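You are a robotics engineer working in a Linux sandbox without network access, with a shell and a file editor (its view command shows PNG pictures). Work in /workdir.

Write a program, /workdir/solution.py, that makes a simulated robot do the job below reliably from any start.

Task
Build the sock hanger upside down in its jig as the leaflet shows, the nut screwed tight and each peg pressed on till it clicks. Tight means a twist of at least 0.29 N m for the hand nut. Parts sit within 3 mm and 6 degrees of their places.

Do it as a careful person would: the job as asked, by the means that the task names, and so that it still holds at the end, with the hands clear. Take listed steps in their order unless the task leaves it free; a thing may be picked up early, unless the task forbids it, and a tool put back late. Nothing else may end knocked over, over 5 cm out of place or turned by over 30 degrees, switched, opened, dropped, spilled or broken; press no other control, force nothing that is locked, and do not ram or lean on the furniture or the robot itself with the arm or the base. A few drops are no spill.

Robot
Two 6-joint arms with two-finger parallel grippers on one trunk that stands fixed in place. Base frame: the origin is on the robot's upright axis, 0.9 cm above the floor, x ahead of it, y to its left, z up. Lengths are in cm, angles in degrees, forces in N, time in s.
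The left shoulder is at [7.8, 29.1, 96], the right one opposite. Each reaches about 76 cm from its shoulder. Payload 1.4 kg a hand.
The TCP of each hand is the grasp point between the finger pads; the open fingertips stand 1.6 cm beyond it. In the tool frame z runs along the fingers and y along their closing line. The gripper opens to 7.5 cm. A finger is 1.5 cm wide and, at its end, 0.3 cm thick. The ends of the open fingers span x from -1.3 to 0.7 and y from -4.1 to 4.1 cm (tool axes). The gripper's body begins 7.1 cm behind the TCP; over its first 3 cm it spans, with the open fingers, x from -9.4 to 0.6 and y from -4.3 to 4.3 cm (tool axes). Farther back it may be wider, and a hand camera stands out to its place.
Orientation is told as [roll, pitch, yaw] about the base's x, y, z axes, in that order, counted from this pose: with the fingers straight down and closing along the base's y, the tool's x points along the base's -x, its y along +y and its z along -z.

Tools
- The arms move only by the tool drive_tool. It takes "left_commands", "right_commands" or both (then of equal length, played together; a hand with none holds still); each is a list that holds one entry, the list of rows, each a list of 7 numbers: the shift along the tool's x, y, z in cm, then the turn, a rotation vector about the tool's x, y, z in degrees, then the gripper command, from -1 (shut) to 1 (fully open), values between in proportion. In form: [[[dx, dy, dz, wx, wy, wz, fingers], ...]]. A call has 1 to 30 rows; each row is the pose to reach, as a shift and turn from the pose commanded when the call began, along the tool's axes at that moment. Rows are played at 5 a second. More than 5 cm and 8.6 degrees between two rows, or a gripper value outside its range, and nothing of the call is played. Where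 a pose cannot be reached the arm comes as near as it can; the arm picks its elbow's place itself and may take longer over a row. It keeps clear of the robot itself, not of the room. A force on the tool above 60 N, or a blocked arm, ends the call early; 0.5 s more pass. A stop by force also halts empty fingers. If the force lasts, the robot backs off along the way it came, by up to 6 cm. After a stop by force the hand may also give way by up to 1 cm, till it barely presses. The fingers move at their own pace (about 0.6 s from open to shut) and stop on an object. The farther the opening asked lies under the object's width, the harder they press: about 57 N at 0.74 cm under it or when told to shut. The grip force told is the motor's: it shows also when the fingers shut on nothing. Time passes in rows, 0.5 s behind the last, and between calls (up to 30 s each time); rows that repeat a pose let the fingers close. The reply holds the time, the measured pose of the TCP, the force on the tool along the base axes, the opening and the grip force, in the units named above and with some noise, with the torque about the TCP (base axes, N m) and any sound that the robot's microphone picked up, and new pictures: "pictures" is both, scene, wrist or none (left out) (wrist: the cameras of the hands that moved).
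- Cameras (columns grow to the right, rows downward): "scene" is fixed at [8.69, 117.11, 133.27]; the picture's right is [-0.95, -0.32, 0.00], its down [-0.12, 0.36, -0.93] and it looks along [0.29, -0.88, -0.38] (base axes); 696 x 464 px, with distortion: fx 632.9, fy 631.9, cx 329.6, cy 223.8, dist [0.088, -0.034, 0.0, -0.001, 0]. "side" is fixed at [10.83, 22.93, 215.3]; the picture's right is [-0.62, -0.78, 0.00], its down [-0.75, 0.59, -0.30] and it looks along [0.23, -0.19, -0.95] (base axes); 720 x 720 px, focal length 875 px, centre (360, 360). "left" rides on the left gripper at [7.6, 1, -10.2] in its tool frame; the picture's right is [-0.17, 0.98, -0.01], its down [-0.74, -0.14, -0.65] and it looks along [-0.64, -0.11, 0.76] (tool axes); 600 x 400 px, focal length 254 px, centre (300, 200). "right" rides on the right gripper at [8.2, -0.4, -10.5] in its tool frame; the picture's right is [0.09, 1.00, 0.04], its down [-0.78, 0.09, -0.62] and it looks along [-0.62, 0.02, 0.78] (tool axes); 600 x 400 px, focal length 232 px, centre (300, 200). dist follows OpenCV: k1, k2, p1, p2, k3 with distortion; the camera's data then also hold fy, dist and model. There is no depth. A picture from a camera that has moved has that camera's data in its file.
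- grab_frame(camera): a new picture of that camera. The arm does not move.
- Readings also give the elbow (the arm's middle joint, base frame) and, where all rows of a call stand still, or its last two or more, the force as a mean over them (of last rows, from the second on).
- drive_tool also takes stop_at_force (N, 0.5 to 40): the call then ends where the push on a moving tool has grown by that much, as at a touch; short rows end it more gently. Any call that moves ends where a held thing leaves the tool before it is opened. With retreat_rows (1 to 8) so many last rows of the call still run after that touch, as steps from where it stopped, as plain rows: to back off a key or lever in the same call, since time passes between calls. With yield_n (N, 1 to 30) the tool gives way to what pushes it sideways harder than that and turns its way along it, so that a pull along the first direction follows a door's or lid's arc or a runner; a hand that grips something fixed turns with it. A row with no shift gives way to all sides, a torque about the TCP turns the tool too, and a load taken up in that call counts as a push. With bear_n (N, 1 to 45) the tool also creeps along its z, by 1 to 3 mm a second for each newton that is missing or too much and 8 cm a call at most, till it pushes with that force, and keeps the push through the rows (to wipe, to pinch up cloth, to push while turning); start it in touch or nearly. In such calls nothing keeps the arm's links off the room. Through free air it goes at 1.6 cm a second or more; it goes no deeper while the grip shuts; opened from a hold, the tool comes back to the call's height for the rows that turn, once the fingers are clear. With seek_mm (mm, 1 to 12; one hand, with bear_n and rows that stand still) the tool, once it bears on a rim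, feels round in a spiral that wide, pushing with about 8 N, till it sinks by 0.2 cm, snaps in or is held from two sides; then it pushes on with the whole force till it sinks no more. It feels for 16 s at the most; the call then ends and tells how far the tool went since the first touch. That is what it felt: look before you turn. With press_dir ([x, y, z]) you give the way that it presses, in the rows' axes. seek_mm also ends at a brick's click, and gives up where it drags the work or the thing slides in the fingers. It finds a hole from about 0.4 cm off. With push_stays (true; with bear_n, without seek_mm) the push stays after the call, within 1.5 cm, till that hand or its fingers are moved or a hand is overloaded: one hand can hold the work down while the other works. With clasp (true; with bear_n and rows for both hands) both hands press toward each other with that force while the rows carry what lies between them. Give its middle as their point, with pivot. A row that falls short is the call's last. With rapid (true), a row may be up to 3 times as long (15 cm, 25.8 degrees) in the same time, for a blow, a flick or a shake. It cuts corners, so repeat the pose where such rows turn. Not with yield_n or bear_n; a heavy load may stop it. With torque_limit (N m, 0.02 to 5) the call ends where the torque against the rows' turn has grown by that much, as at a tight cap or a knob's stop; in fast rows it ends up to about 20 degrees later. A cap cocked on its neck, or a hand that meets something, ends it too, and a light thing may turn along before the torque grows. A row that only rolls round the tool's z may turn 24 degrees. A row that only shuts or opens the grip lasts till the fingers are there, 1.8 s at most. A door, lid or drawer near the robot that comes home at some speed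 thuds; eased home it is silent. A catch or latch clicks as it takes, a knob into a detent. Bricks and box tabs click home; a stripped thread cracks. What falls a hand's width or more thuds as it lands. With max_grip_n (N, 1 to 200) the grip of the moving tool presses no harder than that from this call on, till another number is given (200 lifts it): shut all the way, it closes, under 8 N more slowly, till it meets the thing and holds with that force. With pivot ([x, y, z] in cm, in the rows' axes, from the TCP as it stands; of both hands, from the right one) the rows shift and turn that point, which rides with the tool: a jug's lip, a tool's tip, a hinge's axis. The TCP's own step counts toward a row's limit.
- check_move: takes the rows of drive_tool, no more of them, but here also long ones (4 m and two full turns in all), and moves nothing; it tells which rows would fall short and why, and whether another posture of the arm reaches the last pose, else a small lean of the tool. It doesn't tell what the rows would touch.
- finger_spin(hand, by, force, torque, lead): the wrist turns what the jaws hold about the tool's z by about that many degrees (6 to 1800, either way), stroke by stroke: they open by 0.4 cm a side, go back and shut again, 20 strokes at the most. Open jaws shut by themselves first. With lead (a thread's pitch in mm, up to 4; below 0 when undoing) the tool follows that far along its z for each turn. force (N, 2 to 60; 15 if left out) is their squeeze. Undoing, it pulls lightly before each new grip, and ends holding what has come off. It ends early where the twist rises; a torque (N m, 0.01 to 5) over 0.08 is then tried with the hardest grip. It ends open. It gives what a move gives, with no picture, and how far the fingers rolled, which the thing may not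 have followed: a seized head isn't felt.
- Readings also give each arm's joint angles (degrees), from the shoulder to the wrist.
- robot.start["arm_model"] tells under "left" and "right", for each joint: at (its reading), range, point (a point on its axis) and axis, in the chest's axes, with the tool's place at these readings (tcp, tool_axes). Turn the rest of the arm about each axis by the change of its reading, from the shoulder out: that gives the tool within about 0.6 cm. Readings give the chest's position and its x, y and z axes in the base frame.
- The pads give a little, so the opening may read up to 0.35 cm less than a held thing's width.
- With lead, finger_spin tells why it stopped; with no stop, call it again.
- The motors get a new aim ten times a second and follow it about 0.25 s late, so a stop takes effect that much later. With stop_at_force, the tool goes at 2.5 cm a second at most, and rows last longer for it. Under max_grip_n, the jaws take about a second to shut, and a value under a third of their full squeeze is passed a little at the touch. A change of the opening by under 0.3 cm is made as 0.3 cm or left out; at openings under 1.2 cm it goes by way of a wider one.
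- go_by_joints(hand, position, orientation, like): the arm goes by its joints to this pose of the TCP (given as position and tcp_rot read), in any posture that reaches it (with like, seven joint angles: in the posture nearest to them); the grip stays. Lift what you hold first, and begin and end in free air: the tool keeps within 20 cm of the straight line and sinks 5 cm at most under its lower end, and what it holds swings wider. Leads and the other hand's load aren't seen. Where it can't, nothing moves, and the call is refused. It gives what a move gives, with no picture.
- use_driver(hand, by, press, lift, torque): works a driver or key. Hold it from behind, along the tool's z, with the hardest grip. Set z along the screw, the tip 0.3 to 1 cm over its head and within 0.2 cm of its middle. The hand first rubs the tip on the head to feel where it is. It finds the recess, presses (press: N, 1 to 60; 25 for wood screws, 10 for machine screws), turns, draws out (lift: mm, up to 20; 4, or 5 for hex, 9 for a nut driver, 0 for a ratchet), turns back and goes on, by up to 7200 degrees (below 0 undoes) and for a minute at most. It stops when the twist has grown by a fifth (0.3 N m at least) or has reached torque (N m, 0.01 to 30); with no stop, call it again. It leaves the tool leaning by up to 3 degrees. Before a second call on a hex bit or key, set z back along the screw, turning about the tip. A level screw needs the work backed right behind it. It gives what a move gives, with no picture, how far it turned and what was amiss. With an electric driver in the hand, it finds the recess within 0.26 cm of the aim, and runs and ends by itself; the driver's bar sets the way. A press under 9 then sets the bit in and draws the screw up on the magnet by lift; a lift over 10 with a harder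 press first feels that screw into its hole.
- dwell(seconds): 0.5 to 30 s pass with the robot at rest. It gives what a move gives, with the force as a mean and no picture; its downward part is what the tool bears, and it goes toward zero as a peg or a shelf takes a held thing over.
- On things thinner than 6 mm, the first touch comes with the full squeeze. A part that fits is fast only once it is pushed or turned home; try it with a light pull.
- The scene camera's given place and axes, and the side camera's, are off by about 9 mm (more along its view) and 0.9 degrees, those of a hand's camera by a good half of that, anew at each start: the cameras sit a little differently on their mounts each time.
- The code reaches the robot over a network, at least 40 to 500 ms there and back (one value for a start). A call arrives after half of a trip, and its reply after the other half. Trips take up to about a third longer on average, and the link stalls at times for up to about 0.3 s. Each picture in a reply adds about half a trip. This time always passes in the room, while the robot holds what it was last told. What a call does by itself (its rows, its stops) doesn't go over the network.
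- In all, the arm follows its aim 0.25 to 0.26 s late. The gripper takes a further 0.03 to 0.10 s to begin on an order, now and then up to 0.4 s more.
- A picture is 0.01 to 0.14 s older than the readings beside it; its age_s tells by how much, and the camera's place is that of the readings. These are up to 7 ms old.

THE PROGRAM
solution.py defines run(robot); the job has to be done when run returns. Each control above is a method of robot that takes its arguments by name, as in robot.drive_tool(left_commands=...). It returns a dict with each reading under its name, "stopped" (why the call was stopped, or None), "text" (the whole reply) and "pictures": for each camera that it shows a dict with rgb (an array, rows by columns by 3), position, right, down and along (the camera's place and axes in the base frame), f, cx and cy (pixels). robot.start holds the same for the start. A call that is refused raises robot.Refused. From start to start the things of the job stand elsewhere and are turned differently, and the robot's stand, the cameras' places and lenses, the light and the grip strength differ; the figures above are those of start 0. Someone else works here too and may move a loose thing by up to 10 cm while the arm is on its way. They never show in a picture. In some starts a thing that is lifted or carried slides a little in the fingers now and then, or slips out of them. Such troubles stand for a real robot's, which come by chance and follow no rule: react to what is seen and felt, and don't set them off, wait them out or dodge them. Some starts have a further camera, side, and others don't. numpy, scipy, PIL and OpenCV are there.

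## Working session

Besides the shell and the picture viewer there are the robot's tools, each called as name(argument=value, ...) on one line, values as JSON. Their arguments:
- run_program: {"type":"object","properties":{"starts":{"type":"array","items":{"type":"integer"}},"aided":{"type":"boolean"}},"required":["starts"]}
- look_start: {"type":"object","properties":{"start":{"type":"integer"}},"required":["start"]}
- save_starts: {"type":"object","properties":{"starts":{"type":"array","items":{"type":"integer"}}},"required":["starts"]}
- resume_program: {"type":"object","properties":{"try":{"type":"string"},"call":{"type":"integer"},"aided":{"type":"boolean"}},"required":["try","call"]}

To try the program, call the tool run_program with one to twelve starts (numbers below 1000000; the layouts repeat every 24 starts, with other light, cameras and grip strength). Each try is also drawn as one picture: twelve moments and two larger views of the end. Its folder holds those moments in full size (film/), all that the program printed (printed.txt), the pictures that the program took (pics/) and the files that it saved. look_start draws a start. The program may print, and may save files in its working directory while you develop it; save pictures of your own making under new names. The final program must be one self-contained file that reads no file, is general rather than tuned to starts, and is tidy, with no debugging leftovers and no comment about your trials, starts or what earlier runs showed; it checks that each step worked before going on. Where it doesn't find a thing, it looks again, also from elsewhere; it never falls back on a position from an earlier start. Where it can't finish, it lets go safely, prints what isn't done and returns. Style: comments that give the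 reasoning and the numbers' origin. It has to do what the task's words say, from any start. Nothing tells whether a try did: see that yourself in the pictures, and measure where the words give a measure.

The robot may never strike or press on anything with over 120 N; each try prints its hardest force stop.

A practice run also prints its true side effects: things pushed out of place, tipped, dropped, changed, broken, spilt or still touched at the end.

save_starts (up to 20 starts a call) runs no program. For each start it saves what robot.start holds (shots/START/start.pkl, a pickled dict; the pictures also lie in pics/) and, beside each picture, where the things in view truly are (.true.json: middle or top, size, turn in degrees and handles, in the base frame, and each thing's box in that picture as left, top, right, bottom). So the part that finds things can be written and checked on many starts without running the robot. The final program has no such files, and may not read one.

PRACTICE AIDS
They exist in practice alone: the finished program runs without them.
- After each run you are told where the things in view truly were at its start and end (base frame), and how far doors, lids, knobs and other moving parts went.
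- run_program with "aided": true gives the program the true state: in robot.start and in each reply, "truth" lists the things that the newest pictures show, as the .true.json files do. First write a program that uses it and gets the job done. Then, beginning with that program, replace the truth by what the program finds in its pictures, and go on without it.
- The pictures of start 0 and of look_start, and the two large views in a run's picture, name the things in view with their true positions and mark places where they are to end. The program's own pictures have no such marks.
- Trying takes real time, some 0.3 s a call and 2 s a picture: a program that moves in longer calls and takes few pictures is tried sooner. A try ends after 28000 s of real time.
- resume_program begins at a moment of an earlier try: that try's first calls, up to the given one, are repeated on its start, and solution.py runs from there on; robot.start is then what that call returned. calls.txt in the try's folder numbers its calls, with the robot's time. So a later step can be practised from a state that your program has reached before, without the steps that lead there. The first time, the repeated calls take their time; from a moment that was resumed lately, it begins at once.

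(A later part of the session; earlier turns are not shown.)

```bash
cd /workdir; cat > dev/base1.py <<'E'
import numpy as np, cv2, pickle, time, os, math
from scipy.spatial.transform import Rotation as Rot
np.set_printoptions(precision=2,suppress=True,linewidth=220)
DOWN=np.diag([-1.,1.,-1.])
T0=np.array([[0,0,1.],[0,1,0],[-1,0,0]])
def rv(v): return cv2.Rodrigues(np.asarray(v,float))[0]
def Rx(a): return rv([math.radians(a),0,0])
def Ry(a): return rv([0,math.radians(a),0])
def Rz(a): return rv([0,0,math.radians(a)])
def logR(R): return Rot.from_matrix(R).as_rotvec()
def rpy2R(a): return Rot.from_euler('xyz',a,degrees=True).as_matrix()@DOWN
def R2rpy(R): return Rot.from_matrix(R@DOWN).as_euler('xyz',degrees=True)
LO=np.array([-140,-88,-88,-88,-88,-118.]);HI=np.array([140,118,85,88,88,118.])
def canon(side,q):
    s=1 if side=='right' else -1
    return np.array([s*q[0],q[1],q[3]-90,q[4],-s*(q[5]-90),s*q[6]])
def base(side): return np.array([6,30. if side=='left' else -30.,96.])
def fk(side,a,full=False):
    P=[base(side)];R=Rz(a[0]);A=[R[:,2],R[:,1],R[:,1],R[:,1]]
    P.append(P[-1]+R@[2,0,0]);R=R@Ry(a[1])
    P.append(P[-1]+R@[0,0,26.4]);R=R@Ry(a[2])
    P.append(P[-1]+R@[24.5,0,6]);R=R@Ry(a[3])
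    P.append(P[-1]+R@[7.4,0,0]);A.append(R[:,2]);R=R@Rz(a[4])
    P.append(P[-1]);A.append(R[:,0]);R=R@Rx(a[5])@T0
    p=P[-1]+R@[4.4,0,16.63]
    return (p,R,np.array(P),np.array(A)) if full else (p,R)
def ik(side,p,R,margin=2):
    W=p-R@[4.4,0,16.63]-base(side)
    a1=math.degrees(math.atan2(W[1],W[0]));Q=Rz(-a1)@R@T0.T
    a5=math.asin(np.clip(Q[1,0],-1,1));phi=math.atan2(-Q[2,0],Q[0,0]);a6=math.atan2(-Q[1,2],Q[1,1])
    r=math.hypot(W[0],W[1])-2-7.4*math.cos(phi);z=W[2]+7.4*math.sin(phi)
    L1,L2=26.4,math.hypot(24.5,6);d=math.hypot(r,z)
    if d>=L1+L2 or d<3: return None
    a2=math.atan2(r,z)-math.acos((L1*L1+d*d-L2*L2)/(2*L1*d))
    a3=math.pi/2-math.acos((L1*L1+L2*L2-d*d)/(2*L1*L2))+math.atan2(6,24.5)
    a=np.array([a1,*np.degrees([a2,a3,phi-a2-a3,a5,a6])])
    return a if (a>LO+margin).all() and (a<HI-margin).all() else None
class Hand:
    def __init__(s,robot,side,log):
        s.robot=robot; s.side=side; s.log=log; s.take(robot.start); s.cp=s.p.copy(); s.cR=s.R.copy(); s.g=1.; s.ca=ik(side,s.cp,s.cR,-5); s.tag=''
    def take(s,r):
        s.r=r; s.p=np.array(r[s.side+'_position']); s.R=rpy2R(r[s.side+'_tcp_rot']); s.a=canon(s.side,r[s.side+'_joint angles'])
    def poses(s,poses,g=None,**k):
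        t=time.time(); s.g=s.g if g is None else g
        rows=[[*(s.cR.T@(p-s.cp)),*np.degrees(logR(s.cR.T@R)),s.g] for p,R in poses]
        r=s.robot.drive_tool(**{s.side+'_commands':[[[float(x) for x in w] for w in rows]]},**k)
        s.cp,s.cR=poses[-1]; s.ca=ik(s.side,s.cp,s.cR,-5)
        s.take(r); s.log.append(dict(r,side=s.side,cp=s.cp.copy(),cR=s.cR.copy(),ca=s.ca,tag=s.tag))
        ex=[l for l in r['text'].split('\n') if not l.startswith(('left_','right_','chest','clock'))]
        print(s.tag,s.side[0],'t%.1f'%r['clock'],'r%.1f'%(time.time()-t),'cmd',s.cp,'err',(s.p-s.cp),'a',s.a,'da',(s.a-s.ca).round(1),'F',r[s.side+'_force'],r[s.side+'_finger_gap'],r['stopped'] or '',ex or '')
        return r
    def joints(s,A,**k): return s.poses([fk(s.side,a) for a in A],**k)
    def toa(s,a,**k):
        a0=s.ca; n=1
        while True:
            A=[a0+(a-a0)*i/n for i in range(n+1)];P=[fk(s.side,x) for x in A]
            if all(np.linalg.norm(u[0]-v[0])<4.8 and np.degrees(np.linalg.norm(logR(u[1].T@v[1])))<7 for u,v in zip(P,P[1:])): break
            n+=1
        P=P[1:]
        while len(P)>14: s.poses(P[:14]);P=P[14:]
        return s.poses(P+P[-1:],**k)
    def to(s,p,R,**k): return s.toa(ik(s.side,np.array(p,float),R),**k)
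E
cat dev/base1.py > solution.py; cat >> solution.py <<'E'
def run(robot):
    log=[robot.start]; rng=np.random.default_rng(1)
    L=Hand(robot,'left',log); R=Hand(robot,'right',log)
    try:
        R.to([30,-45,95],rpy2R([0,0,0]))
        T=robot.start['truth']
        t=min([t for t in T if t['name']=='hanger arm'],key=lambda t:np.hypot(t['centre'][0]-38,t['centre'][1]-30))
        yaw=(t['yaw']+90)%180-90; c=np.array(t['centre']); Rg=rpy2R([0,0,yaw])
        L.to(c+[0,0,12],Rg); L.to(c+[0,0,4],Rg); L.to(c+[0,0,0.3],Rg); L.to(c+[0,0,0.3],Rg,g=-1); L.to(c+[0,0,15],Rg,pictures='both')
        L.tag='cal'
        n=0
        while n<70:
            p=rng.uniform([30,5,92],[62,45,102]); Rr=rpy2R(rng.uniform([-35,-60,-90],[35,20,90]))
            a=ik('left',p,Rr,8)
            if a is None or a[2]<-55 or np.abs(a-L.ca).max()>70: continue
            if min(fk('left',L.ca+(a-L.ca)*u)[0][2] for u in np.linspace(0,1,10))<88: continue
            L.toa(a); n+=1
        L.to(c+[0,0,15],Rg)
        R.to([50,-35,90],rpy2R([0,-30,0])); a0=R.ca.copy()
        for j in range(6):
            R.tag='hys%d'%j
            for d in (1,2,3,4,3,2,1,0,-1,-2,-3,-4,0):
                a=a0.copy(); a[j]+=d*(0.5 if j<3 else 1); R.joints([a])
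    finally:
        pickle.dump(log,open('log.pkl','wb'))
E
```

```text
(no output)
```

run_program(starts=[0,3], aided=true)

```text
start 0: the program ran to its end; ended at 276 s after 162 calls; force stops 0; side effects: hanger arm is still touched; picture: runs/003_start0/film.png
truly, at the start (base frame, cm): hanger arm middle [39.3, 27.4, 74.2], turned -47.0 degrees; hanger arm middle [51.4, 42.1, 74.2], turned -179.0 degrees; hanger arm middle [33.2, 12.1, 74.2], turned -73.0 degrees; hanger arm middle [55.2, 35.7, 74.2], turned 12.0 degrees; clamp disc middle [51.4, 25.2, 73.5], turned 0.0 degrees; swivel peg middle [40.7, -18.9, 73.9], turned 146.0 degrees; swivel peg middle [57.7, -10.0, 73.9], turned -135.0 degrees; swivel peg middle [40.0, -7.2, 74.7], turned -171.0 degrees; swivel peg middle [60.0, 6.2, 74.8], turned 89.0 degrees; swivel peg middle [59.2, 12.0, 74.8], turned -152.0 degrees; swivel peg middle [48.1, -3.0, 74.8], turned 61.0 degrees; swivel peg middle [49.8, -38.1, 73.9], turned -145.0 degrees; swivel peg middle [65.8, -28.3, 73.9], turned -114.0 degrees; hand nut middle [36.3, -21.0, 74.4], turned -131.0 degrees; swivel peg middle [39.2, -11.9, 73.9], turned -96.0 degrees; hanger hub middle [51.3, 6.6, 79.1], turned -82.0 degrees
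truly, at the end (base frame, cm): hanger arm middle [39.3, 27.9, 88.4], turned -48.0 degrees; hanger arm middle [51.4, 42.1, 74.2], turned -179.0 degrees; hanger arm middle [33.2, 12.1, 74.2], turned -73.0 degrees; hanger arm middle [55.2, 35.7, 74.2], turned 12.0 degrees; clamp disc middle [51.4, 25.2, 73.5], turned 0.0 degrees; swivel peg middle [40.7, -18.9, 73.9], turned 146.0 degrees; swivel peg middle [57.7, -10.0, 73.9], turned -135.0 degrees; swivel peg middle [40.0, -7.2, 74.7], turned -171.0 degrees; swivel peg middle [60.0, 6.2, 74.8], turned 89.0 degrees; swivel peg middle [59.2, 12.0, 74.8], turned -152.0 degrees; swivel peg middle [48.1, -3.0, 74.8], turned 61.0 degrees; swivel peg middle [49.8, -38.1, 73.9], turned -145.0 degrees; swivel peg middle [65.8, -28.3, 73.9], turned -114.0 degrees; hand nut middle [36.3, -21.0, 74.4], turned -131.0 degrees; swivel peg middle [39.2, -11.9, 73.9], turned -96.0 degrees; pin board middle [51.3, -23.4, 73.9], turned -106.0 degrees
90.  ] err [ 0.54 -0.45  0.38] a [-7.2 22.3  8.  28.5  2.6 -4.1] da [ 0.  -0.  -0.5 -0.9 -1.  -0.8] F [1.0, -0.7, 1.5] 7.5  ["right joints allow a turn about the tool's z of: [120.0, -120.0]"]
hys5 r t267.3 r0.9 cmd [ 50.01 -34.69  90.01] err [ 0.55 -0.45  0.36] a [-7.2 22.3  8.  28.5  2.6 -3.2] da [ 0.  -0.  -0.5 -0.9 -1.  -0.9] F [1.3, -0.4, 0.9] 7.5  ["right joints allow a turn about the tool's z of: [120.0, -120.0]"]
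hys5 r t268.2 r0.7 cmd [ 50.01 -34.77  90.  ] err [ 0.56 -0.33  0.37] a [-7.2 22.3  8.  28.5  2.7 -3.1] da [ 0.  -0.  -0.5 -0.9 -0.9  0.2] F [0.5, -0.2, 0.7] 7.5  ["right joints allow a turn about the tool's z of: [120.0, -120.0]"]
hys5 r t269.2 r0.8 cmd [ 50.   -34.85  90.  ] err [ 0.56 -0.29  0.37] a [-7.3 22.3  8.  28.6  2.8 -3.3] da [-0.1 -0.  -0.5 -0.8 -0.8  1. ] F [0.6, -0.1, 0.4] 7.5  ["right joints allow a turn about the tool's z of: [120.0, -110.0]"]
hys5 r t270.1 r0.8 cmd [ 50.   -34.92  90.  ] err [ 0.56 -0.26  0.38] a [-7.2 22.3  8.  28.5  2.8 -4.2] da [ 0.  -0.  -0.5 -0.9 -0.8  1.1] F [1.5, -0.5, 0.9] 7.5  ["right joints allow a turn about the tool's z of: [120.0, -110.0]"]
hys5 r t271.0 r0.8 cmd [ 50. -35.  90.] err [ 0.55 -0.3   0.4 ] a [-7.3 22.3  8.  28.5  2.8 -5.2] da [-0.1 -0.  -0.5 -0.9 -0.8  1.1] F [0.4, -0.4, 1.0] 7.5  ["right joints allow a turn about the tool's z of: [130.0, -110.0]"]
hys5 r t271.9 r0.7 cmd [ 50.   -35.08  90.  ] err [ 0.57 -0.32  0.38] a [-7.3 22.3  8.  28.5  2.8 -6.3] da [-0.1 -0.  -0.5 -0.9 -0.8  1. ] F [1.3, -0.1, 0.0] 7.5  ["right joints allow a turn about the tool's z of: [130.0, -110.0]"]
hys5 r t272.8 r0.8 cmd [ 50.   -35.15  90.  ] err [ 0.54 -0.35  0.38] a [-7.3 22.3  8.  28.5  2.8 -7.3] da [-0.1 -0.  -0.5 -0.9 -0.8  1. ] F [1.4, 0.1, 0.6] 7.5  ["right joints allow a turn about the tool's z of: [130.0, -110.0]"]
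hys5 r t273.7 r0.8 cmd [ 50.01 -35.23  90.  ] err [ 0.54 -0.3   0.38] a [-7.3 22.3  8.  28.5  2.8 -8.2] da [-0.1 -0.  -0.5 -0.9 -0.8  1.1] F [2.3, -0.7, 0.9] 7.5  ["right joints allow a turn about the tool's z of: [130.0, -110.0]"]
hys5 r t274.6 r0.8 cmd [ 50.01 -35.31  90.01] err [ 0.54 -0.31  0.39] a [-7.3 22.3  8.  28.5  2.8 -9.2] da [-0.1 -0.  -0.5 -0.9 -0.8  1.1] F [2.6, 0.3, 0.9] 7.5  ["right joints allow a turn about the tool's z of: [130.0, -110.0]"]
hys5 r t275.5 r0.9 cmd [ 50. -35.  90.] err [ 0.54 -0.44  0.38] a [-7.2 22.3  8.  28.5  2.7 -7.7] da [ 0.  -0.  -0.5 -0.9 -0.9 -1.4] F [-0.3, -0.3, 0.3] 7.5  ["right joints allow a turn about the tool's z of: [130.0, -110.0]"]

start 3: the program ran to its end; ended at 310 s after 162 calls; force stops 0; side effects: hanger arm is still touched; picture: runs/003_start3/film.png
truly, at the start (base frame, cm): hanger arm middle [31.9, 18.1, 75.6], turned -89.0 degrees; hanger arm middle [41.1, 18.1, 75.6], turned 93.0 degrees; hanger arm middle [27.2, 2.9, 75.6], turned -84.0 degrees; hanger arm middle [38.6, 3.4, 75.6], turned 167.0 degrees; clamp disc middle [61.9, 6.8, 75.0], turned 38.0 degrees; swivel peg middle [38.4, -27.2, 75.3], turned -108.0 degrees; swivel peg middle [58.3, -43.1, 75.3], turned 177.0 degrees; swivel peg middle [51.4, -36.0, 75.7], turned -6.0 degrees; swivel peg middle [64.4, -17.1, 75.3], turned 169.0 degrees; swivel peg middle [63.9, -12.8, 75.3], turned 7.0 degrees; swivel peg middle [52.9, -52.1, 75.3], turned -111.0 degrees; swivel peg middle [29.8, -27.2, 75.3], turned 75.0 degrees; swivel peg middle [36.1, -32.9, 76.2], turned -38.0 degrees; hand nut middle [66.4, -32.5, 75.9], turned 64.0 degrees; swivel peg middle [32.5, -37.6, 75.3], turned 175.0 degrees; hanger hub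 middle [45.4, -12.1, 80.4], turned -87.0 degrees
truly, at the end (base frame, cm): hanger arm middle [31.9, 18.1, 75.6], turned -89.0 degrees; hanger arm middle [41.2, 17.8, 89.9], turned 94.0 degrees; hanger arm middle [27.2, 2.9, 75.6], turned -84.0 degrees; hanger arm middle [38.6, 3.4, 75.6], turned 167.0 degrees; clamp disc middle [61.9, 6.8, 75.0], turned 38.0 degrees; swivel peg middle [38.4, -27.2, 75.3], turned -108.0 degrees; swivel peg middle [58.3, -43.1, 75.3], turned 177.0 degrees; swivel peg middle [51.4, -36.0, 75.7], turned -6.0 degrees; swivel peg middle [64.4, -17.1, 75.3], turned 169.0 degrees; swivel peg middle [63.9, -12.8, 75.3], turned 7.0 degrees; swivel peg middle [52.9, -52.1, 75.3], turned -111.0 degrees; swivel peg middle [29.8, -27.2, 75.3], turned 75.0 degrees; swivel peg middle [36.1, -32.9, 76.2], turned -38.0 degrees; hand nut middle [66.4, -32.5, 75.9], turned 64.0 degrees; swivel peg middle [32.5, -37.6, 75.3], turned 175.0 degrees; pin board middle [41.6, -40.6, 75.4], turned -96.0 degrees
 -0.63  0.56] a [-7.5 22.1  8.  28.6  2.6 -4.4] da [-0.3 -0.2 -0.5 -0.8 -1.  -1.1] F [-1.6, -0.7, 0.9] 7.51  ["right joints allow a turn about the tool's z of: [120.0, -120.0]"]
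hys5 r t300.0 r1.0 cmd [ 50.01 -34.69  90.01] err [ 0.53 -0.63  0.54] a [-7.5 22.1  8.  28.6  2.7 -3.4] da [-0.3 -0.2 -0.5 -0.8 -0.9 -1.1] F [-2.4, -0.8, 0.4] 7.51  ["right joints allow a turn about the tool's z of: [120.0, -120.0]"]
hys5 r t301.1 r1.0 cmd [ 50.01 -34.77  90.  ] err [ 0.53 -0.51  0.56] a [-7.5 22.1  8.  28.6  2.8 -3.2] da [-0.3 -0.2 -0.5 -0.8 -0.8  0.1] F [3.1, -0.6, 1.3] 7.51  ["right joints allow a turn about the tool's z of: [120.0, -120.0]"]
hys5 r t302.2 r0.9 cmd [ 50.   -34.85  90.  ] err [ 0.54 -0.43  0.55] a [-7.5 22.1  8.  28.6  2.9 -3.3] da [-0.3 -0.2 -0.5 -0.8 -0.7  1. ] F [-0.7, 0.9, 1.3] 7.51  ["right joints allow a turn about the tool's z of: [120.0, -110.0]"]
hys5 r t303.3 r1.0 cmd [ 50.   -34.92  90.  ] err [ 0.54 -0.4   0.55] a [-7.5 22.1  8.  28.6  2.9 -4.1] da [-0.3 -0.2 -0.5 -0.8 -0.7  1.2] F [-1.9, 0.5, 0.2] 7.51  ["right joints allow a turn about the tool's z of: [120.0, -110.0]"]
hys5 r t304.4 r0.9 cmd [ 50. -35.  90.] err [ 0.54 -0.37  0.56] a [-7.5 22.1  8.  28.6  2.9 -5.1] da [-0.3 -0.2 -0.5 -0.8 -0.7  1.2] F [-2.6, -0.7, 0.9] 7.51  ["right joints allow a turn about the tool's z of: [130.0, -110.0]"]
hys5 r t305.6 r1.0 cmd [ 50.   -35.08  90.  ] err [ 0.54 -0.42  0.56] a [-7.5 22.1  8.  28.6  2.9 -6.4] da [-0.3 -0.2 -0.5 -0.8 -0.7  0.9] F [-0.8, -0.1, 0.5] 7.51  ["right joints allow a turn about the tool's z of: [130.0, -110.0]"]
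hys5 r t306.6 r1.2 cmd [ 50.   -35.15  90.  ] err [ 0.54 -0.42  0.53] a [-7.5 22.1  8.  28.6  2.9 -7.1] da [-0.3 -0.2 -0.5 -0.8 -0.7  1.2] F [-2.6, -0.5, 0.7] 7.51  ["right joints allow a turn about the tool's z of: [130.0, -110.0]"]
hys5 r t307.7 r0.9 cmd [ 50.01 -35.23  90.  ] err [ 0.53 -0.4   0.57] a [-7.5 22.1  8.  28.6  2.9 -8.3] da [-0.3 -0.2 -0.5 -0.8 -0.7  1. ] F [2.3, -0.3, 1.8] 7.51  ["right joints allow a turn about the tool's z of: [130.0, -110.0]"]
hys5 r t308.8 r0.9 cmd [ 50.01 -35.31  90.01] err [ 0.52 -0.4   0.55] a [-7.5 22.1  8.  28.6  2.9 -9.1] da [-0.3 -0.2 -0.5 -0.8 -0.7  1.2] F [-1.4, 0.3, 0.3] 7.51  ["right joints allow a turn about the tool's z of: [130.0, -110.0]"]
hys5 r t309.9 r0.9 cmd [ 50. -35.  90.] err [ 0.54 -0.59  0.55] a [-7.5 22.1  8.  28.6  2.9 -7.7] da [-0.3 -0.2 -0.5 -0.8 -0.7 -1.4] F [1.6, -0.9, 1.5] 7.51  ["right joints allow a turn about the tool's z of: [130.0, -110.0]"]
```

```bash
cd /workdir; ls runs; ls -l --time-style=full-iso runs/*/log.pkl runs/*/solution.py; grep hys runs/*_start3/printed.txt | sed 's/cmd.*err/err/' | cut -c1-170
```

```text
002_start0
003_start0
003_start3
-rw-r--r-- 1 agent agent 20659410 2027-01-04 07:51:26.629575701 +0000 runs/002_start0/log.pkl
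-rw-r--r-- 1 agent agent     3689 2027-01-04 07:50:47.313304336 +0000 runs/002_start0/solution.py
-rw-r--r-- 1 agent agent  6362198 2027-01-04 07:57:19.809588609 +0000 runs/003_start0/log.pkl
-rw-r--r-- 1 agent agent     4836 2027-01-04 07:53:17.954563577 +0000 runs/003_start0/solution.py
-rw-r--r-- 1 agent agent  6362096 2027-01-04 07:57:50.965589748 +0000 runs/003_start3/log.pkl
-rw-r--r-- 1 agent agent     4836 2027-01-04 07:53:20.446592459 +0000 runs/003_start3/solution.py
hys0 r t224.7 r0.9 err [-0.48 -0.57  0.5 ] a [-7.1 21.3  8.6 30.6  2.6 -6.9] da [-0.4 -1.   0.1  1.2 -1.  -0.6] F [-4.6, -0.6, 1.1] 7.51  ["right joints allow a turn abou
hys0 r t225.8 r1.0 err [-0.45 -0.46  0.52] a [-6.5 21.3  8.6 30.6  2.6 -6.9] da [-0.3 -1.   0.1  1.2 -1.  -0.6] F [-4.1, 0.8, 1.3] 7.51  ["right joints allow a turn about
hys0 r t226.9 r0.9 err [-0.44 -0.5   0.52] a [-6.  21.3  8.6 30.5  2.6 -6.8] da [-0.3 -1.   0.1  1.1 -1.  -0.5] F [-2.4, -1.1, 1.1] 7.51  ["right joints allow a turn abou
hys0 r t228.0 r0.9 err [-0.4  -0.52  0.52] a [-5.5 21.3  8.6 30.4  2.6 -6.8] da [-0.3 -1.   0.1  1.  -1.  -0.5] F [-1.5, -1.0, 2.0] 7.51  ["right joints allow a turn abou
hys0 r t229.1 r0.9 err [-0.36 -0.26  0.56] a [-5.7 21.3  8.6 30.4  2.7 -6.9] da [ 0.  -1.   0.1  1.  -0.9 -0.6] F [-1.4, -0.1, 2.3] 7.51  ["right joints allow a turn abou
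hys0 r t230.2 r1.0 err [-0.34 -0.01  0.55] a [-5.9 21.3  8.6 30.4  2.7 -6.8] da [ 0.3 -1.   0.1  1.  -0.9 -0.5] F [-5.0, 1.8, 0.3] 7.51  ["right joints allow a turn about
hys0 r t231.3 r1.0 err [-0.34  0.07  0.55] a [-6.3 21.3  8.6 30.4  2.7 -6.8] da [ 0.4 -1.   0.1  1.  -0.9 -0.5] F [-4.3, 1.9, 0.6] 7.51  ["right joints allow a turn about
hys0 r t232.4 r0.9 err [-0.32  0.13  0.54] a [-6.7 21.3  8.6 30.4  2.7 -6.9] da [ 0.5 -1.   0.1  1.  -0.9 -0.6] F [-4.2, 2.1, -0.2] 7.51  ["right joints allow a turn abou
hys0 r t233.5 r0.9 err [-0.34  0.1   0.54] a [-7.2 21.3  8.6 30.4  2.7 -6.9] da [ 0.5 -1.   0.1  1.  -0.9 -0.6] F [-4.6, 1.3, 0.4] 7.51  ["right joints allow a turn about
hys0 r t234.6 r1.2 err [-0.24  0.19  0.57] a [-7.6 21.3  8.6 30.2  2.7 -6.9] da [ 0.6 -1.   0.1  0.8 -0.9 -0.6] F [-1.5, 0.6, 1.4] 7.51  ["right joints allow a turn about
hys0 r t235.7 r0.9 err [-0.22  0.09  0.6 ] a [-8.2 21.3  8.6 30.2  2.7 -6.9] da [ 0.5 -1.   0.1  0.8 -0.9 -0.6] F [-2.7, 1.9, 1.2] 7.51  ["right joints allow a turn about
hys0 r t236.8 r0.9 err [-0.24  0.13  0.59] a [-8.7 21.3  8.6 30.2  2.7 -6.9] da [ 0.5 -1.   0.1  0.8 -0.9 -0.6] F [-2.5, 1.5, 1.2] 7.51  ["right joints allow a turn about
hys0 r t237.9 r0.9 err [-0.31 -0.54  0.58] a [-7.6 21.3  8.6 30.2  2.7 -6.9] da [-0.4 -1.   0.1  0.8 -0.9 -0.6] F [-2.7, -0.7, 1.9] 7.51  ["right joints allow a turn abou
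hys1 r t239.0 r0.8 err [-0.3  -0.51  0.8 ] a [-7.6 21.5  8.6 30.1  2.8 -6.9] da [-0.4 -1.3  0.1  0.7 -0.8 -0.6] F [-4.4, -0.4, 0.6] 7.51  ["right joints allow a turn abou
hys1 r t240.1 r0.9 err [-0.26 -0.47  0.93] a [-7.5 21.8  8.6 30.1  2.8 -6.8] da [-0.3 -1.5  0.1  0.7 -0.8 -0.5] F [-2.8, -1.5, 1.4] 7.51  ["right joints allow a turn abou
hys1 r t241.2 r0.9 err [-0.28 -0.46  0.71] a [-7.5 22.6  8.6 30.2  2.8 -6.8] da [-0.3 -1.2  0.1  0.8 -0.8 -0.5] F [-4.7, -0.2, 1.1] 7.51  ["right joints allow a turn abou
hys1 r t242.3 r0.8 err [-0.24 -0.43  0.94] a [-7.5 22.8  8.6 30.1  2.8 -6.8] da [-0.3 -1.5  0.1  0.7 -0.8 -0.5] F [-3.6, -0.4, 1.5] 7.51  ["right joints allow a turn abou
hys1 r t243.5 r0.9 err [-0.3  -0.41  0.58] a [-7.5 22.8  8.6 30.1  2.9 -6.8] da [-0.3 -1.   0.1  0.7 -0.7 -0.5] F [-2.0, -0.7, 2.1] 7.51  ["right joints allow a turn abou
hys1 r t244.6 r0.9 err [-0.35 -0.4   0.24] a [-7.5 22.8  8.6 30.2  2.9 -6.8] da [-0.3 -0.5  0.1  0.8 -0.7 -0.5] F [-0.4, -0.8, 0.3] 7.51  ["right joints allow a turn abou
hys1 r t245.7 r0.9 err [-0.41 -0.41 -0.11] a [-7.5 22.8  8.6 30.1  2.8 -6.8] da [-0.3 -0.   0.1  0.7 -0.8 -0.5] F [-0.9, -0.2, 0.8] 7.51  ["right joints allow a turn abou
hys1 r t246.7 r0.9 err [-0.44 -0.41 -0.49] a [-7.5 22.8  8.6 30.1  2.9 -6.8] da [-0.3  0.5  0.1  0.7 -0.7 -0.5] F [0.7, -0.8, -1.1] 7.51  ["right joints allow a turn abou
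hys1 r t247.8 r1.2 err [-0.48 -0.39 -0.84] a [-7.5 22.7  8.6 30.1  2.9 -6.8] da [-0.3  0.9  0.1  0.7 -0.7 -0.5] F [3.9, -1.9, -0.5] 7.51  ["right joints allow a turn abou
hys1 r t248.9 r0.9 err [-0.53 -0.4  -1.19] a [-7.5 22.7  8.6 30.1  2.8 -6.8] da [-0.3  1.4  0.1  0.7 -0.8 -0.5] F [4.7, -0.2, -0.4] 7.51  ["right joints allow a turn abou
hys1 r t250.0 r0.9 err [-0.57 -0.38 -1.55] a [-7.5 22.7  8.6 30.2  2.8 -6.8] da [-0.3  1.9  0.1  0.8 -0.8 -0.5] F [2.1, -1.3, -2.8] 7.51  ["right joints allow a turn abou
hys1 r t251.3 r1.1 err [-0.58 -0.39 -1.53] a [-7.5 22.2  8.6 30.1  2.8 -6.8] da [-0.3  1.9  0.1  0.7 -0.8 -0.5] F [6.3, -1.3, -1.5] 7.51  ["right joints allow a turn abou
hys1 r t252.4 r1.1 err [-0.34 -0.42  0.04] a [-7.5 22.1  8.6 30.1  2.9 -6.8] da [-0.3 -0.2  0.1  0.7 -0.7 -0.5] F [-3.3, 0.2, 0.1] 7.51  ["right joints allow a turn about
hys2 r t253.5 r1.0 err [-0.09 -0.44  0.31] a [-7.5 22.1  8.6 30.1  2.9 -6.8] da [-0.3 -0.2 -0.4  0.7 -0.7 -0.5] F [1.8, -1.7, 1.8] 7.51  ["right joints allow a turn about
hys2 r t254.6 r0.9 err [ 0.08 -0.49  0.47] a [-7.5 22.1  8.8 30.   2.9 -6.8] da [-0.3 -0.2 -0.7  0.6 -0.7 -0.5] F [2.8, -0.6, 2.0] 7.51  ["right joints allow a turn about
hys2 r t255.7 r0.9 err [ 0.31 -0.5   0.66] a [-7.5 22.1  8.9 30.   2.8 -6.8] da [-0.3 -0.2 -1.1  0.6 -0.8 -0.5] F [2.6, -1.2, 2.9] 7.51  ["right joints allow a turn about
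hys2 r t256.8 r0.9 err [ 0.24 -0.51  0.62] a [-7.5 22.1  9.5 30.   2.9 -6.8] da [-0.3 -0.2 -1.   0.6 -0.7 -0.5] F [2.0, -0.9, 2.1] 7.51  ["right joints allow a turn about
hys2 r t257.8 r0.9 err [-0.03 -0.47  0.35] a [-7.5 22.1  9.5 30.   2.9 -6.8] da [-0.3 -0.2 -0.5  0.6 -0.7 -0.5] F [-0.8, 0.4, 2.0] 7.51  ["right joints allow a turn about
hys2 r t258.9 r0.8 err [-0.29 -0.43  0.09] a [-7.5 22.1  9.5 30.   2.9 -6.8] da [-0.3 -0.2 -0.   0.6 -0.7 -0.5] F [-2.1, -0.7, 0.7] 7.51  ["right joints allow a turn abou
hys2 r t260.1 r0.9 err [-0.55 -0.4  -0.19] a [-7.5 22.1  9.5 30.   2.8 -6.8] da [-0.3 -0.2  0.5  0.6 -0.8 -0.5] F [-4.7, -0.2, -1.4] 7.51  ["right joints allow a turn abo
hys2 r t261.1 r1.1 err [-0.81 -0.37 -0.46] a [-7.5 22.1  9.5 30.   2.8 -6.8] da [-0.3 -0.2  1.   0.6 -0.8 -0.5] F [-6.7, -0.2, -2.2] 7.51  ["right joints allow a turn abo
hys2 r t262.3 r0.9 err [-0.87 -0.37 -0.55] a [-7.5 22.1  9.2 30.   2.9 -6.8] da [-0.3 -0.2  1.2  0.6 -0.7 -0.5] F [-6.1, -0.6, -2.0] 7.51  ["right joints allow a turn abo
hys2 r t263.4 r0.9 err [-0.77 -0.37 -0.46] a [-7.5 22.1  8.4 30.   2.9 -6.8] da [-0.3 -0.2  0.9  0.6 -0.7 -0.5] F [-7.0, 0.7, -2.5] 7.51  ["right joints allow a turn abou
hys2 r t264.5 r0.8 err [-0.95 -0.36 -0.64] a [-7.5 22.1  8.3 30.   2.9 -6.8] da [-0.3 -0.2  1.3  0.6 -0.7 -0.5] F [-5.3, -0.2, -1.9] 7.51  ["right joints allow a turn abo
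hys2 r t265.6 r0.9 err [-0.8  -0.38 -0.5 ] a [-7.5 22.1  7.5 30.   2.8 -6.8] da [-0.3 -0.2  1.   0.6 -0.8 -0.5] F [-4.7, -0.2, -1.1] 7.51  ["right joints allow a turn abo
hys2 r t266.7 r0.9 err [ 0.2  -0.5   0.62] a [-7.5 22.1  7.6 30.   2.9 -6.8] da [-0.3 -0.2 -0.9  0.6 -0.7 -0.5] F [1.4, -1.2, 1.9] 7.51  ["right joints allow a turn about
hys3 r t267.8 r1.0 err [ 0.42 -0.51  0.54] a [-7.5 22.1  8.  30.   2.9 -6.8] da [-0.3 -0.2 -0.5 -0.4 -0.7 -0.5] F [2.4, -1.6, 1.9] 7.51  ["right joints allow a turn about
hys3 r t268.9 r0.9 err [ 0.77 -0.55  0.63] a [-7.5 22.1  8.  30.1  2.9 -6.8] da [-0.3 -0.2 -0.5 -1.3 -0.7 -0.5] F [3.5, -1.2, 2.0] 7.51  ["right joints allow a turn about
hys3 r t270.0 r1.0 err [ 0.88 -0.55  0.61] a [-7.5 22.1  8.  30.8  2.9 -6.8] da [-0.3 -0.2 -0.5 -1.6 -0.7 -0.5] F [1.2, -1.8, 0.6] 7.51  ["right joints allow a turn about
hys3 r t271.2 r1.0 err [ 0.87 -0.57  0.6 ] a [-7.5 22.1  8.  31.8  2.9 -6.8] da [-0.3 -0.2 -0.5 -1.6 -0.7 -0.5] F [0.9, -0.7, 1.8] 7.51  ["right joints allow a turn about
hys3 r t272.2 r0.9 err [ 0.32 -0.5   0.42] a [-7.5 22.1  8.  32.2  2.8 -6.8] da [-0.3 -0.2 -0.5 -0.2 -0.8 -0.5] F [1.2, -1.2, 1.3] 7.51  ["right joints allow a turn about
hys3 r t273.3 r1.0 err [-0.08 -0.45  0.3 ] a [-7.5 22.1  8.  32.1  2.9 -6.8] da [-0.3 -0.2 -0.5  0.7 -0.7 -0.5] F [-1.0, -0.7, 0.5] 7.51  ["right joints allow a turn abou
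hys3 r t274.4 r0.9 err [-0.44 -0.41  0.19] a [-7.5 22.1  8.  32.   2.9 -6.8] da [-0.3 -0.2 -0.5  1.6 -0.7 -0.5] F [-0.7, -1.3, 1.3] 7.51  ["right joints allow a turn abou
hys3 r t275.5 r1.3 err [-0.34 -0.41  0.25] a [-7.5 22.1  8.  30.7  2.9 -6.8] da [-0.3 -0.2 -0.5  1.3 -0.7 -0.5] F [-0.9, -0.6, 1.7] 7.51  ["right joints allow a turn abou
hys3 r t276.7 r1.0 err [-0.42 -0.4   0.21] a [-7.5 22.1  8.  30.   2.9 -6.8] da [-0.3 -0.2 -0.5  1.6 -0.7 -0.5] F [-1.1, -1.6, 0.7] 7.51  ["right joints allow a turn abou
hys3 r t277.8 r0.9 err [-0.28 -0.43  0.24] a [-7.5 22.1  8.  28.6  2.9 -6.8] da [-0.3 -0.2 -0.5  1.2 -0.7 -0.5] F [1.6, -1.1, 2.0] 7.51  ["right joints allow a turn about
hys3 r t278.9 r0.9 err [-0.33 -0.42  0.23] a [-7.5 22.1  8.  27.8  2.9 -6.8] da [-0.3 -0.2 -0.5  1.4 -0.7 -0.5] F [1.0, -0.8, 1.2] 7.51  ["right joints allow a turn about
hys3 r t279.9 r0.9 err [-0.4  -0.41  0.19] a [-7.5 22.1  8.  27.   2.9 -6.8] da [-0.3 -0.2 -0.5  1.6 -0.7 -0.5] F [-0.8, -1.0, 1.1] 7.51  ["right joints allow a turn abou
hys3 r t281.0 r1.0 err [ 0.87 -0.57  0.68] a [-7.5 22.1  8.  27.8  2.9 -6.8] da [-0.3 -0.2 -0.5 -1.6 -0.7 -0.5] F [-0.5, -0.5, 0.0] 7.51  ["right joints allow a turn abou
hys4 r t282.2 r1.0 err [ 0.65 -0.73  0.58] a [-7.5 22.1  8.  28.2  3.2 -6.8] da [-0.3 -0.2 -0.5 -1.2 -1.4 -0.5] F [2.3, -1.9, 1.5] 7.51  ["right joints allow a turn about
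hys4 r t283.3 r0.9 err [ 0.64 -0.64  0.56] a [-7.5 22.1  8.  28.3  4.6 -6.8] da [-0.3 -0.2 -0.5 -1.1 -1.  -0.5] F [-1.4, -0.6, 0.5] 7.51  ["right joints allow a turn abou
hys4 r t284.5 r1.0 err [ 0.65 -0.63  0.58] a [-7.5 22.1  8.1 28.3  5.7 -6.8] da [-0.3 -0.2 -0.4 -1.1 -0.9 -0.5] F [1.9, -0.9, 2.0] 7.51  ["right joints allow a turn about
hys4 r t285.6 r0.9 err [ 0.61 -0.77  0.57] a [-7.5 22.1  8.  28.3  6.1 -6.8] da [-0.3 -0.2 -0.5 -1.1 -1.5 -0.5] F [1.0, -0.4, 2.2] 7.51  ["right joints allow a turn about
hys4 r t286.7 r1.0 err [ 0.62 -0.41  0.56] a [-7.5 22.1  8.  28.4  6.4 -6.8] da [-0.3 -0.2 -0.5 -1.  -0.2 -0.5] F [-1.5, -0.1, -1.1] 7.51  ["right joints allow a turn abo
hys4 r t287.8 r0.9 err [ 0.62 -0.15  0.57] a [-7.5 22.1  8.  28.5  6.2 -6.8] da [-0.3 -0.2 -0.5 -0.9  0.6 -0.5] F [-0.6, -0.4, 0.4] 7.51  ["right joints allow a turn abou
hys4 r t288.8 r0.9 err [0.6  0.05 0.58] a [-7.5 22.1  8.  28.6  5.9 -6.8] da [-0.3 -0.2 -0.5 -0.8  1.3 -0.5] F [-2.2, -0.4, 1.0] 7.51  ["right joints allow a turn about t
hys4 r t290.0 r0.9 err [0.6  0.03 0.57] a [-7.5 22.1  8.  28.6  4.8 -6.8] da [-0.3 -0.2 -0.5 -0.8  1.2 -0.5] F [0.1, -0.2, 1.0] 7.51  ["right joints allow a turn about th
hys4 r t291.1 r1.2 err [0.6  0.01 0.56] a [-7.5 22.1  8.  28.6  3.8 -6.8] da [-0.3 -0.2 -0.5 -0.8  1.2 -0.5] F [0.0, -1.5, 1.7] 7.51  ["right joints allow a turn about th
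hys4 r t292.3 r1.0 err [0.61 0.07 0.58] a [-7.5 22.1  8.  28.6  2.9 -6.8] da [-0.3 -0.2 -0.5 -0.8  1.3 -0.5] F [-0.5, -0.5, 0.5] 7.51  ["right joints allow a turn about t
hys4 r t293.3 r0.9 err [0.61 0.1  0.58] a [-7.5 22.1  8.  28.6  2.1 -6.8] da [-0.3 -0.2 -0.5 -0.8  1.5 -0.5] F [-0.7, -0.6, 1.3] 7.51  ["right joints allow a turn about t
hys4 r t294.5 r1.0 err [0.62 0.08 0.54] a [-7.5 22.1  8.  28.6  0.9 -6.8] da [-0.3 -0.2 -0.5 -0.8  1.3 -0.5] F [-1.4, -0.8, 0.7] 7.51  ["right joints allow a turn about t
hys4 r t295.5 r0.9 err [ 0.52 -0.78  0.55] a [-7.5 22.1  8.  28.6  2.  -6.8] da [-0.3 -0.2 -0.5 -0.8 -1.6 -0.5] F [0.5, -1.2, 0.9] 7.51  ["right joints allow a turn about
hys5 r t296.6 r0.9 err [ 0.53 -0.63  0.53] a [-7.5 22.1  8.  28.6  2.6 -6.2] da [-0.3 -0.2 -0.5 -0.8 -1.  -0.9] F [-1.4, -0.6, 0.1] 7.51  ["right joints allow a turn abou
hys5 r t297.9 r1.0 err [ 0.52 -0.63  0.55] a [-7.5 22.1  8.  28.6  2.6 -5.4] da [-0.3 -0.2 -0.5 -0.8 -1.  -1.1] F [-1.9, -1.4, 0.5] 7.51  ["right joints allow a turn abou
hys5 r t298.9 r0.9 err [ 0.51 -0.63  0.56] a [-7.5 22.1  8.  28.6  2.6 -4.4] da [-0.3 -0.2 -0.5 -0.8 -1.  -1.1] F [-1.6, -0.7, 0.9] 7.51  ["right joints allow a turn abou
hys5 r t300.0 r1.0 err [ 0.53 -0.63  0.54] a [-7.5 22.1  8.  28.6  2.7 -3.4] da [-0.3 -0.2 -0.5 -0.8 -0.9 -1.1] F [-2.4, -0.8, 0.4] 7.51  ["right joints allow a turn abou
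hys5 r t301.1 r1.0 err [ 0.53 -0.51  0.56] a [-7.5 22.1  8.  28.6  2.8 -3.2] da [-0.3 -0.2 -0.5 -0.8 -0.8  0.1] F [3.1, -0.6, 1.3] 7.51  ["right joints allow a turn about
hys5 r t302.2 r0.9 err [ 0.54 -0.43  0.55] a [-7.5 22.1  8.  28.6  2.9 -3.3] da [-0.3 -0.2 -0.5 -0.8 -0.7  1. ] F [-0.7, 0.9, 1.3] 7.51  ["right joints allow a turn about
hys5 r t303.3 r1.0 err [ 0.54 -0.4   0.55] a [-7.5 22.1  8.  28.6  2.9 -4.1] da [-0.3 -0.2 -0.5 -0.8 -0.7  1.2] F [-1.9, 0.5, 0.2] 7.51  ["right joints allow a turn about
hys5 r t304.4 r0.9 err [ 0.54 -0.37  0.56] a [-7.5 22.1  8.  28.6  2.9 -5.1] da [-0.3 -0.2 -0.5 -0.8 -0.7  1.2] F [-2.6, -0.7, 0.9] 7.51  ["right joints allow a turn abou
hys5 r t305.6 r1.0 err [ 0.54 -0.42  0.56] a [-7.5 22.1  8.  28.6  2.9 -6.4] da [-0.3 -0.2 -0.5 -0.8 -0.7  0.9] F [-0.8, -0.1, 0.5] 7.51  ["right joints allow a turn abou
hys5 r t306.6 r1.2 err [ 0.54 -0.42  0.53] a [-7.5 22.1  8.  28.6  2.9 -7.1] da [-0.3 -0.2 -0.5 -0.8 -0.7  1.2] F [-2.6, -0.5, 0.7] 7.51  ["right joints allow a turn abou
hys5 r t307.7 r0.9 err [ 0.53 -0.4   0.57] a [-7.5 22.1  8.  28.6  2.9 -8.3] da [-0.3 -0.2 -0.5 -0.8 -0.7  1. ] F [2.3, -0.3, 1.8] 7.51  ["right joints allow a turn about
hys5 r t308.8 r0.9 err [ 0.52 -0.4   0.55] a [-7.5 22.1  8.  28.6  2.9 -9.1] da [-0.3 -0.2 -0.5 -0.8 -0.7  1.2] F [-1.4, 0.3, 0.3] 7.51  ["right joints allow a turn about
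hys5 r t309.9 r0.9 err [ 0.54 -0.59  0.55] a [-7.5 22.1  8.  28.6  2.9 -7.7] da [-0.3 -0.2 -0.5 -0.8 -0.7 -1.4] F [1.6, -0.9, 1.5] 7.51  ["right joints allow a turn about
```

```bash
cd /workdir; cat > dev/fitcal.py <<'E'
import sys; sys.path.insert(0,'dev')
from base1 import *
from scipy.optimize import least_squares
def grav(side,a):
    p,R,P,A=fk(side,a,True)
    # rough masses: upper arm, forearm, wrist, hand
    ms=[(1.47,(P[1]+P[2])/2,2),(0.98,(P[2]+P[3])/2,3),(0.47,(P[3]*.3+P[4]*.7),4),(0.4,P[4]+R[:,2]*0.5,5),(0.75,P[4]+R[:,2]*7,6)]
    t=np.zeros(6)
    for m,c,n in ms:
        for j in range(n): t[j]+=A[j]@np.cross((c-P[j])/100,[0,0,-9.81*m])
    return t
for run in sys.argv[1:]:
    log=pickle.load(open(run+'/log.pkl','rb'))
    D=[]
    for r in log[1:]:
        if r['tag']!='cal': continue
        t=max([t for t in r['truth'] if t['name']=='hanger arm'],key=lambda t:t['centre'][2])
        a=canon('left',r['left_joint angles']); a2=ik('left',np.array(r['left_position']),rpy2R(r['left_tcp_rot']),-5)
        D.append((a2,r['ca'],t,grav('left',a2)))
    print(len(D),np.std([d[3] for d in D],0),np.mean([d[3] for d in D],0))
    def res(x,use):
        x=x*use;out=[]
        for a,ca,t,g in D:
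            b=a+x[:6]+x[6:12]*g+x[12:18]*np.tanh((ca-a)/0.3)+x[30:36]*a/57.3+x[36:42]*np.tanh(g/0.05)
            p,R=fk('left',b); B=rv(np.radians(x[27:30])); p=base('left')+B@(p-base('left'))+x[24:27]; R=B@R
            c=p+R@x[18:21]; Ro=R@rv(np.radians(x[21:24]))@DOWN
            yaw=np.degrees(np.arctan2(Ro[1,0],Ro[0,0])); tilt=np.degrees(np.arccos(Ro[2,2]))
            out.append([*((c-t['centre'])/0.035),((yaw-t['yaw']+90)%180-90)/0.35*(abs(Ro[2,0])<0.6),(tilt-t['tilt'])/0.3])
        return np.array(out)
    names=dict(off=range(6),comp=range(6,12),back=range(12,18),base=range(24,30),gain=range(30,36),gb=range(36,42))
    for combo in ([],['off'],['off','comp'],['off','comp','back'],['off','comp','base'],['off','comp','gain'],['off','comp','gb'],list(names)):
        use=np.zeros(42);use[18:24]=1
        for c in combo: use[list(names[c])]=1
        s=least_squares(lambda x:np.r_[res(x,use).ravel(),x/3],np.zeros(42),loss='soft_l1',max_nfev=15)
        print(combo,'rms',np.sqrt((res(s.x,use)**2).mean(0)),{c:s.x[list(names[c])] for c in combo},s.x[18:24])
E
python3 dev/fitcal.py runs/003_start0 runs/003_start3
```

```text
77 [0.   2.6  0.34 0.36 0.18 0.  ] [ 0.    7.    5.75  0.61 -0.    0.  ]
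[] rms [4.24 6.79 6.65 1.68 3.76] {} [ 0.32  0.2   1.39 -0.17 -1.    1.6 ]
['off'] rms [3.76 6.31 4.09 0.9  1.48] {'off': array([-0.55,  0.58, -0.65,  1.08,  1.57,  0.65])} [ 0.17  0.04  1.38  0.92 -1.87  0.65]
['off', 'comp'] rms [2.61 6.52 2.   0.81 1.42] {'off': array([-0.56,  1.1 , -2.96,  1.35,  1.56,  0.66]), 'comp': array([ 0.  , -0.05,  0.33,  0.39,  0.28, -0.  ])} [ 0.15  0.06  1.48  0.94 -2.17  0.65]
['off', 'comp', 'back'] rms [2.74 5.63 1.6  0.69 1.41] {'off': array([-0.62,  0.86, -2.77,  1.35,  1.56,  0.63]), 'comp': array([ 0.  , -0.02,  0.3 ,  0.35,  0.73, -0.  ]), 'back': array([-0.25, -0.08,  0.01, -0.05, -0.04, -0.11])} [ 0.15  0.07  1.48  0.98 -2.18  0.62]
['off', 'comp', 'base'] rms [1.36 2.86 1.39 0.81 1.18] {'off': array([-0.2 ,  0.09,  0.06,  1.82,  1.56,  0.74]), 'comp': array([-0.  ,  0.04, -0.03,  0.55,  1.14,  0.  ]), 'base': array([ 0.66, -0.26, -0.29, -0.15, -0.72, -0.2 ])} [ 0.09  0.05  1.25  1.   -2.48  0.73]
['off', 'comp', 'gain'] rms [2.17 3.5  1.72 1.01 1.45] {'off': array([-0.77,  1.99, -4.1 ,  1.32,  1.54,  0.63]), 'comp': array([-0.  , -0.15,  0.51,  0.05,  2.51, -0.  ]), 'gain': array([-0.97,  0.85,  0.27,  0.21,  0.71,  0.03])} [ 0.09  0.07  1.28  0.99 -2.39  0.62]
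['off', 'comp', 'gb'] rms [2.64 6.1  2.31 0.81 1.36] {'off': array([-0.54,  0.5 , -1.68,  1.5 ,  1.52,  0.66]), 'comp': array([ 0.  , -0.04,  0.39,  0.37, -2.68,  0.  ]), 'gb': array([ 0.  ,  0.5 , -1.68, -0.11,  0.7 ,  0.  ])} [ 0.17  0.04  1.5   0.94 -2.21  0.66]
['off', 'comp', 'back', 'base', 'gain', 'gb'] rms [1.08 1.87 0.82 0.65 1.11] {'off': array([-0.24,  0.26, -0.39,  1.09,  1.55,  0.71]), 'comp': array([ 0.  , -0.01,  0.14,  0.43, -0.47,  0.  ]), 'back': array([-0.21, -0.09, -0.02, -0.04, -0.16, -0.05]), 'base': array([ 0.59, -0.22, -0.1 , -0.14, -0.78, -0.24]), 'gain': array([-0.08,  0.47,  0.05,  0.15, -0.4 , -0.14]), 'gb': array([-0.  ,  0.26, -0.39,  0.3 ,  0.13,  0.  ])} [ 0.1   0.05  1.3   1.01 -2.47  0.7 ]
77 [0.   2.59 0.33 0.35 0.18 0.  ] [ 0.    7.01  5.75  0.62 -0.   -0.  ]
[] rms [3.66 5.75 3.07 1.11 2.13] {} [-0.33  0.04  1.25 -0.39 -0.57 -0.47]
['off'] rms [3.14 4.81 2.77 0.84 1.32] {'off': array([ 0.05,  0.28, -0.25,  0.64,  0.33, -0.2 ])} [-0.48 -0.03  1.22 -0.1  -1.08 -0.2 ]
['off', 'comp'] rms [2.19 4.95 1.98 0.84 1.33] {'off': array([ 0.07,  0.52, -1.27,  0.73,  0.23, -0.19]), 'comp': array([ 0.  , -0.03,  0.12,  0.47,  0.33, -0.  ])} [-0.49 -0.02  1.31 -0.11 -1.32 -0.19]
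['off', 'comp', 'back'] rms [2.03 3.4  1.77 0.82 1.31] {'off': array([ 0.01,  0.49, -1.61,  0.69,  0.26, -0.2 ]), 'comp': array([ 0.  , -0.01,  0.2 ,  0.25, -0.35, -0.  ]), 'back': array([-0.29, -0.09, -0.03, -0.04, -0.22, -0.1 ])} [-0.5  -0.03  1.24 -0.08 -1.29 -0.2 ]
['off', 'comp', 'base'] rms [1.36 2.75 1.46 0.89 1.03] {'off': array([-0.05,  0.11,  1.46,  1.01,  0.15, -0.31]), 'comp': array([-0.  ,  0.04, -0.21,  0.6 ,  0.83, -0.  ]), 'base': array([ 0.55,  0.  , -0.29,  0.06, -0.97, -0.05])} [-0.57 -0.01  1.07 -0.06 -1.53 -0.31]
['off', 'comp', 'gain'] rms [2.01 2.99 2.04 1.   1.25] {'off': array([-0.1 ,  0.75, -0.83, -0.29,  0.23, -0.2 ]), 'comp': array([-0.  , -0.01,  0.07,  0.68,  1.21, -0.  ]), 'gain': array([-0.75, -0.24,  0.19,  0.67,  0.49,  0.04])} [-0.56 -0.02  1.04 -0.09 -1.43 -0.2 ]
['off', 'comp', 'gb'] rms [2.08 4.56 2.11 0.86 1.27] {'off': array([ 0.08,  0.2 , -0.54,  0.41,  0.2 , -0.19]), 'comp': array([ 0.  , -0.02,  0.09,  0.52, -1.81, -0.  ]), 'gb': array([-0.  ,  0.2 , -0.54,  0.31,  0.54,  0.  ])} [-0.48 -0.02  1.35 -0.13 -1.35 -0.19]
['off', 'comp', 'back', 'base', 'gain', 'gb'] rms [1.11 0.94 0.98 0.77 1.02] {'off': array([-0.07,  0.07,  0.11,  0.22,  0.16, -0.33]), 'comp': array([-0.  ,  0.04,  0.02,  0.29, -0.1 ,  0.  ]), 'back': array([-0.22, -0.09, -0.03, -0.06, -0.21, -0.08]), 'base': array([ 0.43,  0.06, -0.16,  0.11, -0.84, -0.08]), 'gain': array([ 0.04,  0.01,  0.02,  0.08,  0.23, -0.08]), 'gb': array([0.  , 0.07, 0.11, 0.46, 0.14, 0.  ])} [-0.55 -0.01  1.08 -0.04 -1.38 -0.33]
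```

```bash
cd /workdir; sed -i "s/^        print(s.tag,s.side\[0\]/        dbg(s.tag,s.side[0]/; s/startswith(('left_','right_','chest','clock'))/startswith(('left_','right_','chest','clock','left joints allow','right joints allow'))/" dev/base1.py; cat >> dev/base1.py <<'E'
def dbg(*a): print(*a,file=open('dbg.txt','a'))
E
cat dev/base1.py > solution.py; cat >> solution.py <<'E'
def run(robot):
    log=[]; rng=np.random.default_rng(1); out=[]
    H=[Hand(robot,'left',log),Hand(robot,'right',log)]
    H[0].to([45,30,90],rpy2R([0,-10,0])); H[1].to([60,-20,90],rpy2R([0,-45,50]))
    A0=[h.ca.copy() for h in H]
    D=np.array([.45,1.5,-1.1,1.5,1.3,1.1])
    def both(seqs):
        kw={}
        for h,S in zip(H,seqs):
            P=[fk(h.side,a) for a in S]
            kw[h.side+'_commands']=[[[float(x) for x in [*(h.cR.T@(p-h.cp)),*np.degrees(logR(h.cR.T@R)),1]] for p,R in P]]
        r=robot.drive_tool(**kw)
        for h,S in zip(H,seqs): h.cp,h.cR=fk(h.side,S[-1]); h.ca=S[-1]; h.take(r)
        return r['clock']
    def alt(l,rep=1): return [x*(-1)**i for i,x in enumerate(l) for _ in range(rep)]
    cfg={'none':[0],
         'fast8':alt(np.linspace(2.2,1.0,8))+[0],
         'fast16':alt(np.linspace(2.2,0.9,16))+[0],
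         'slow6':alt(np.linspace(1.6,0.85,6),2)+[0],
         'slow10':alt(np.linspace(1.6,0.7,10),2)+[0]}
    try:
        for name,seq in cfg.items():
            for k in range(7):
                T=[a+rng.uniform(-1,1,6)*np.array([1,.7,.7,1,1,1]) for a in A0]
                t0=H[0].r['clock']
                t=both([[t]+[t+D*x for x in seq] for t in T])
                out.append((name,t-t0,[h.a-h.ca for h in H],[h.p-h.cp for h in H]))
        for rep in (1,2):
          for amp in (1,1.3,1.6,2,2.5,3):
            for sg in (1,-1):
                b=[h.a.copy() for h in H]
                both([[a+D*amp*sg]*rep+[a] for a in b])
                out.append(('pulse%d %.1f'%(rep,amp*sg),0,[(h.a-a)/D for h,a in zip(H,b)],None))
    finally:
        pickle.dump(out,open('out.pkl','wb'))
E
```

```text
(no output)
```

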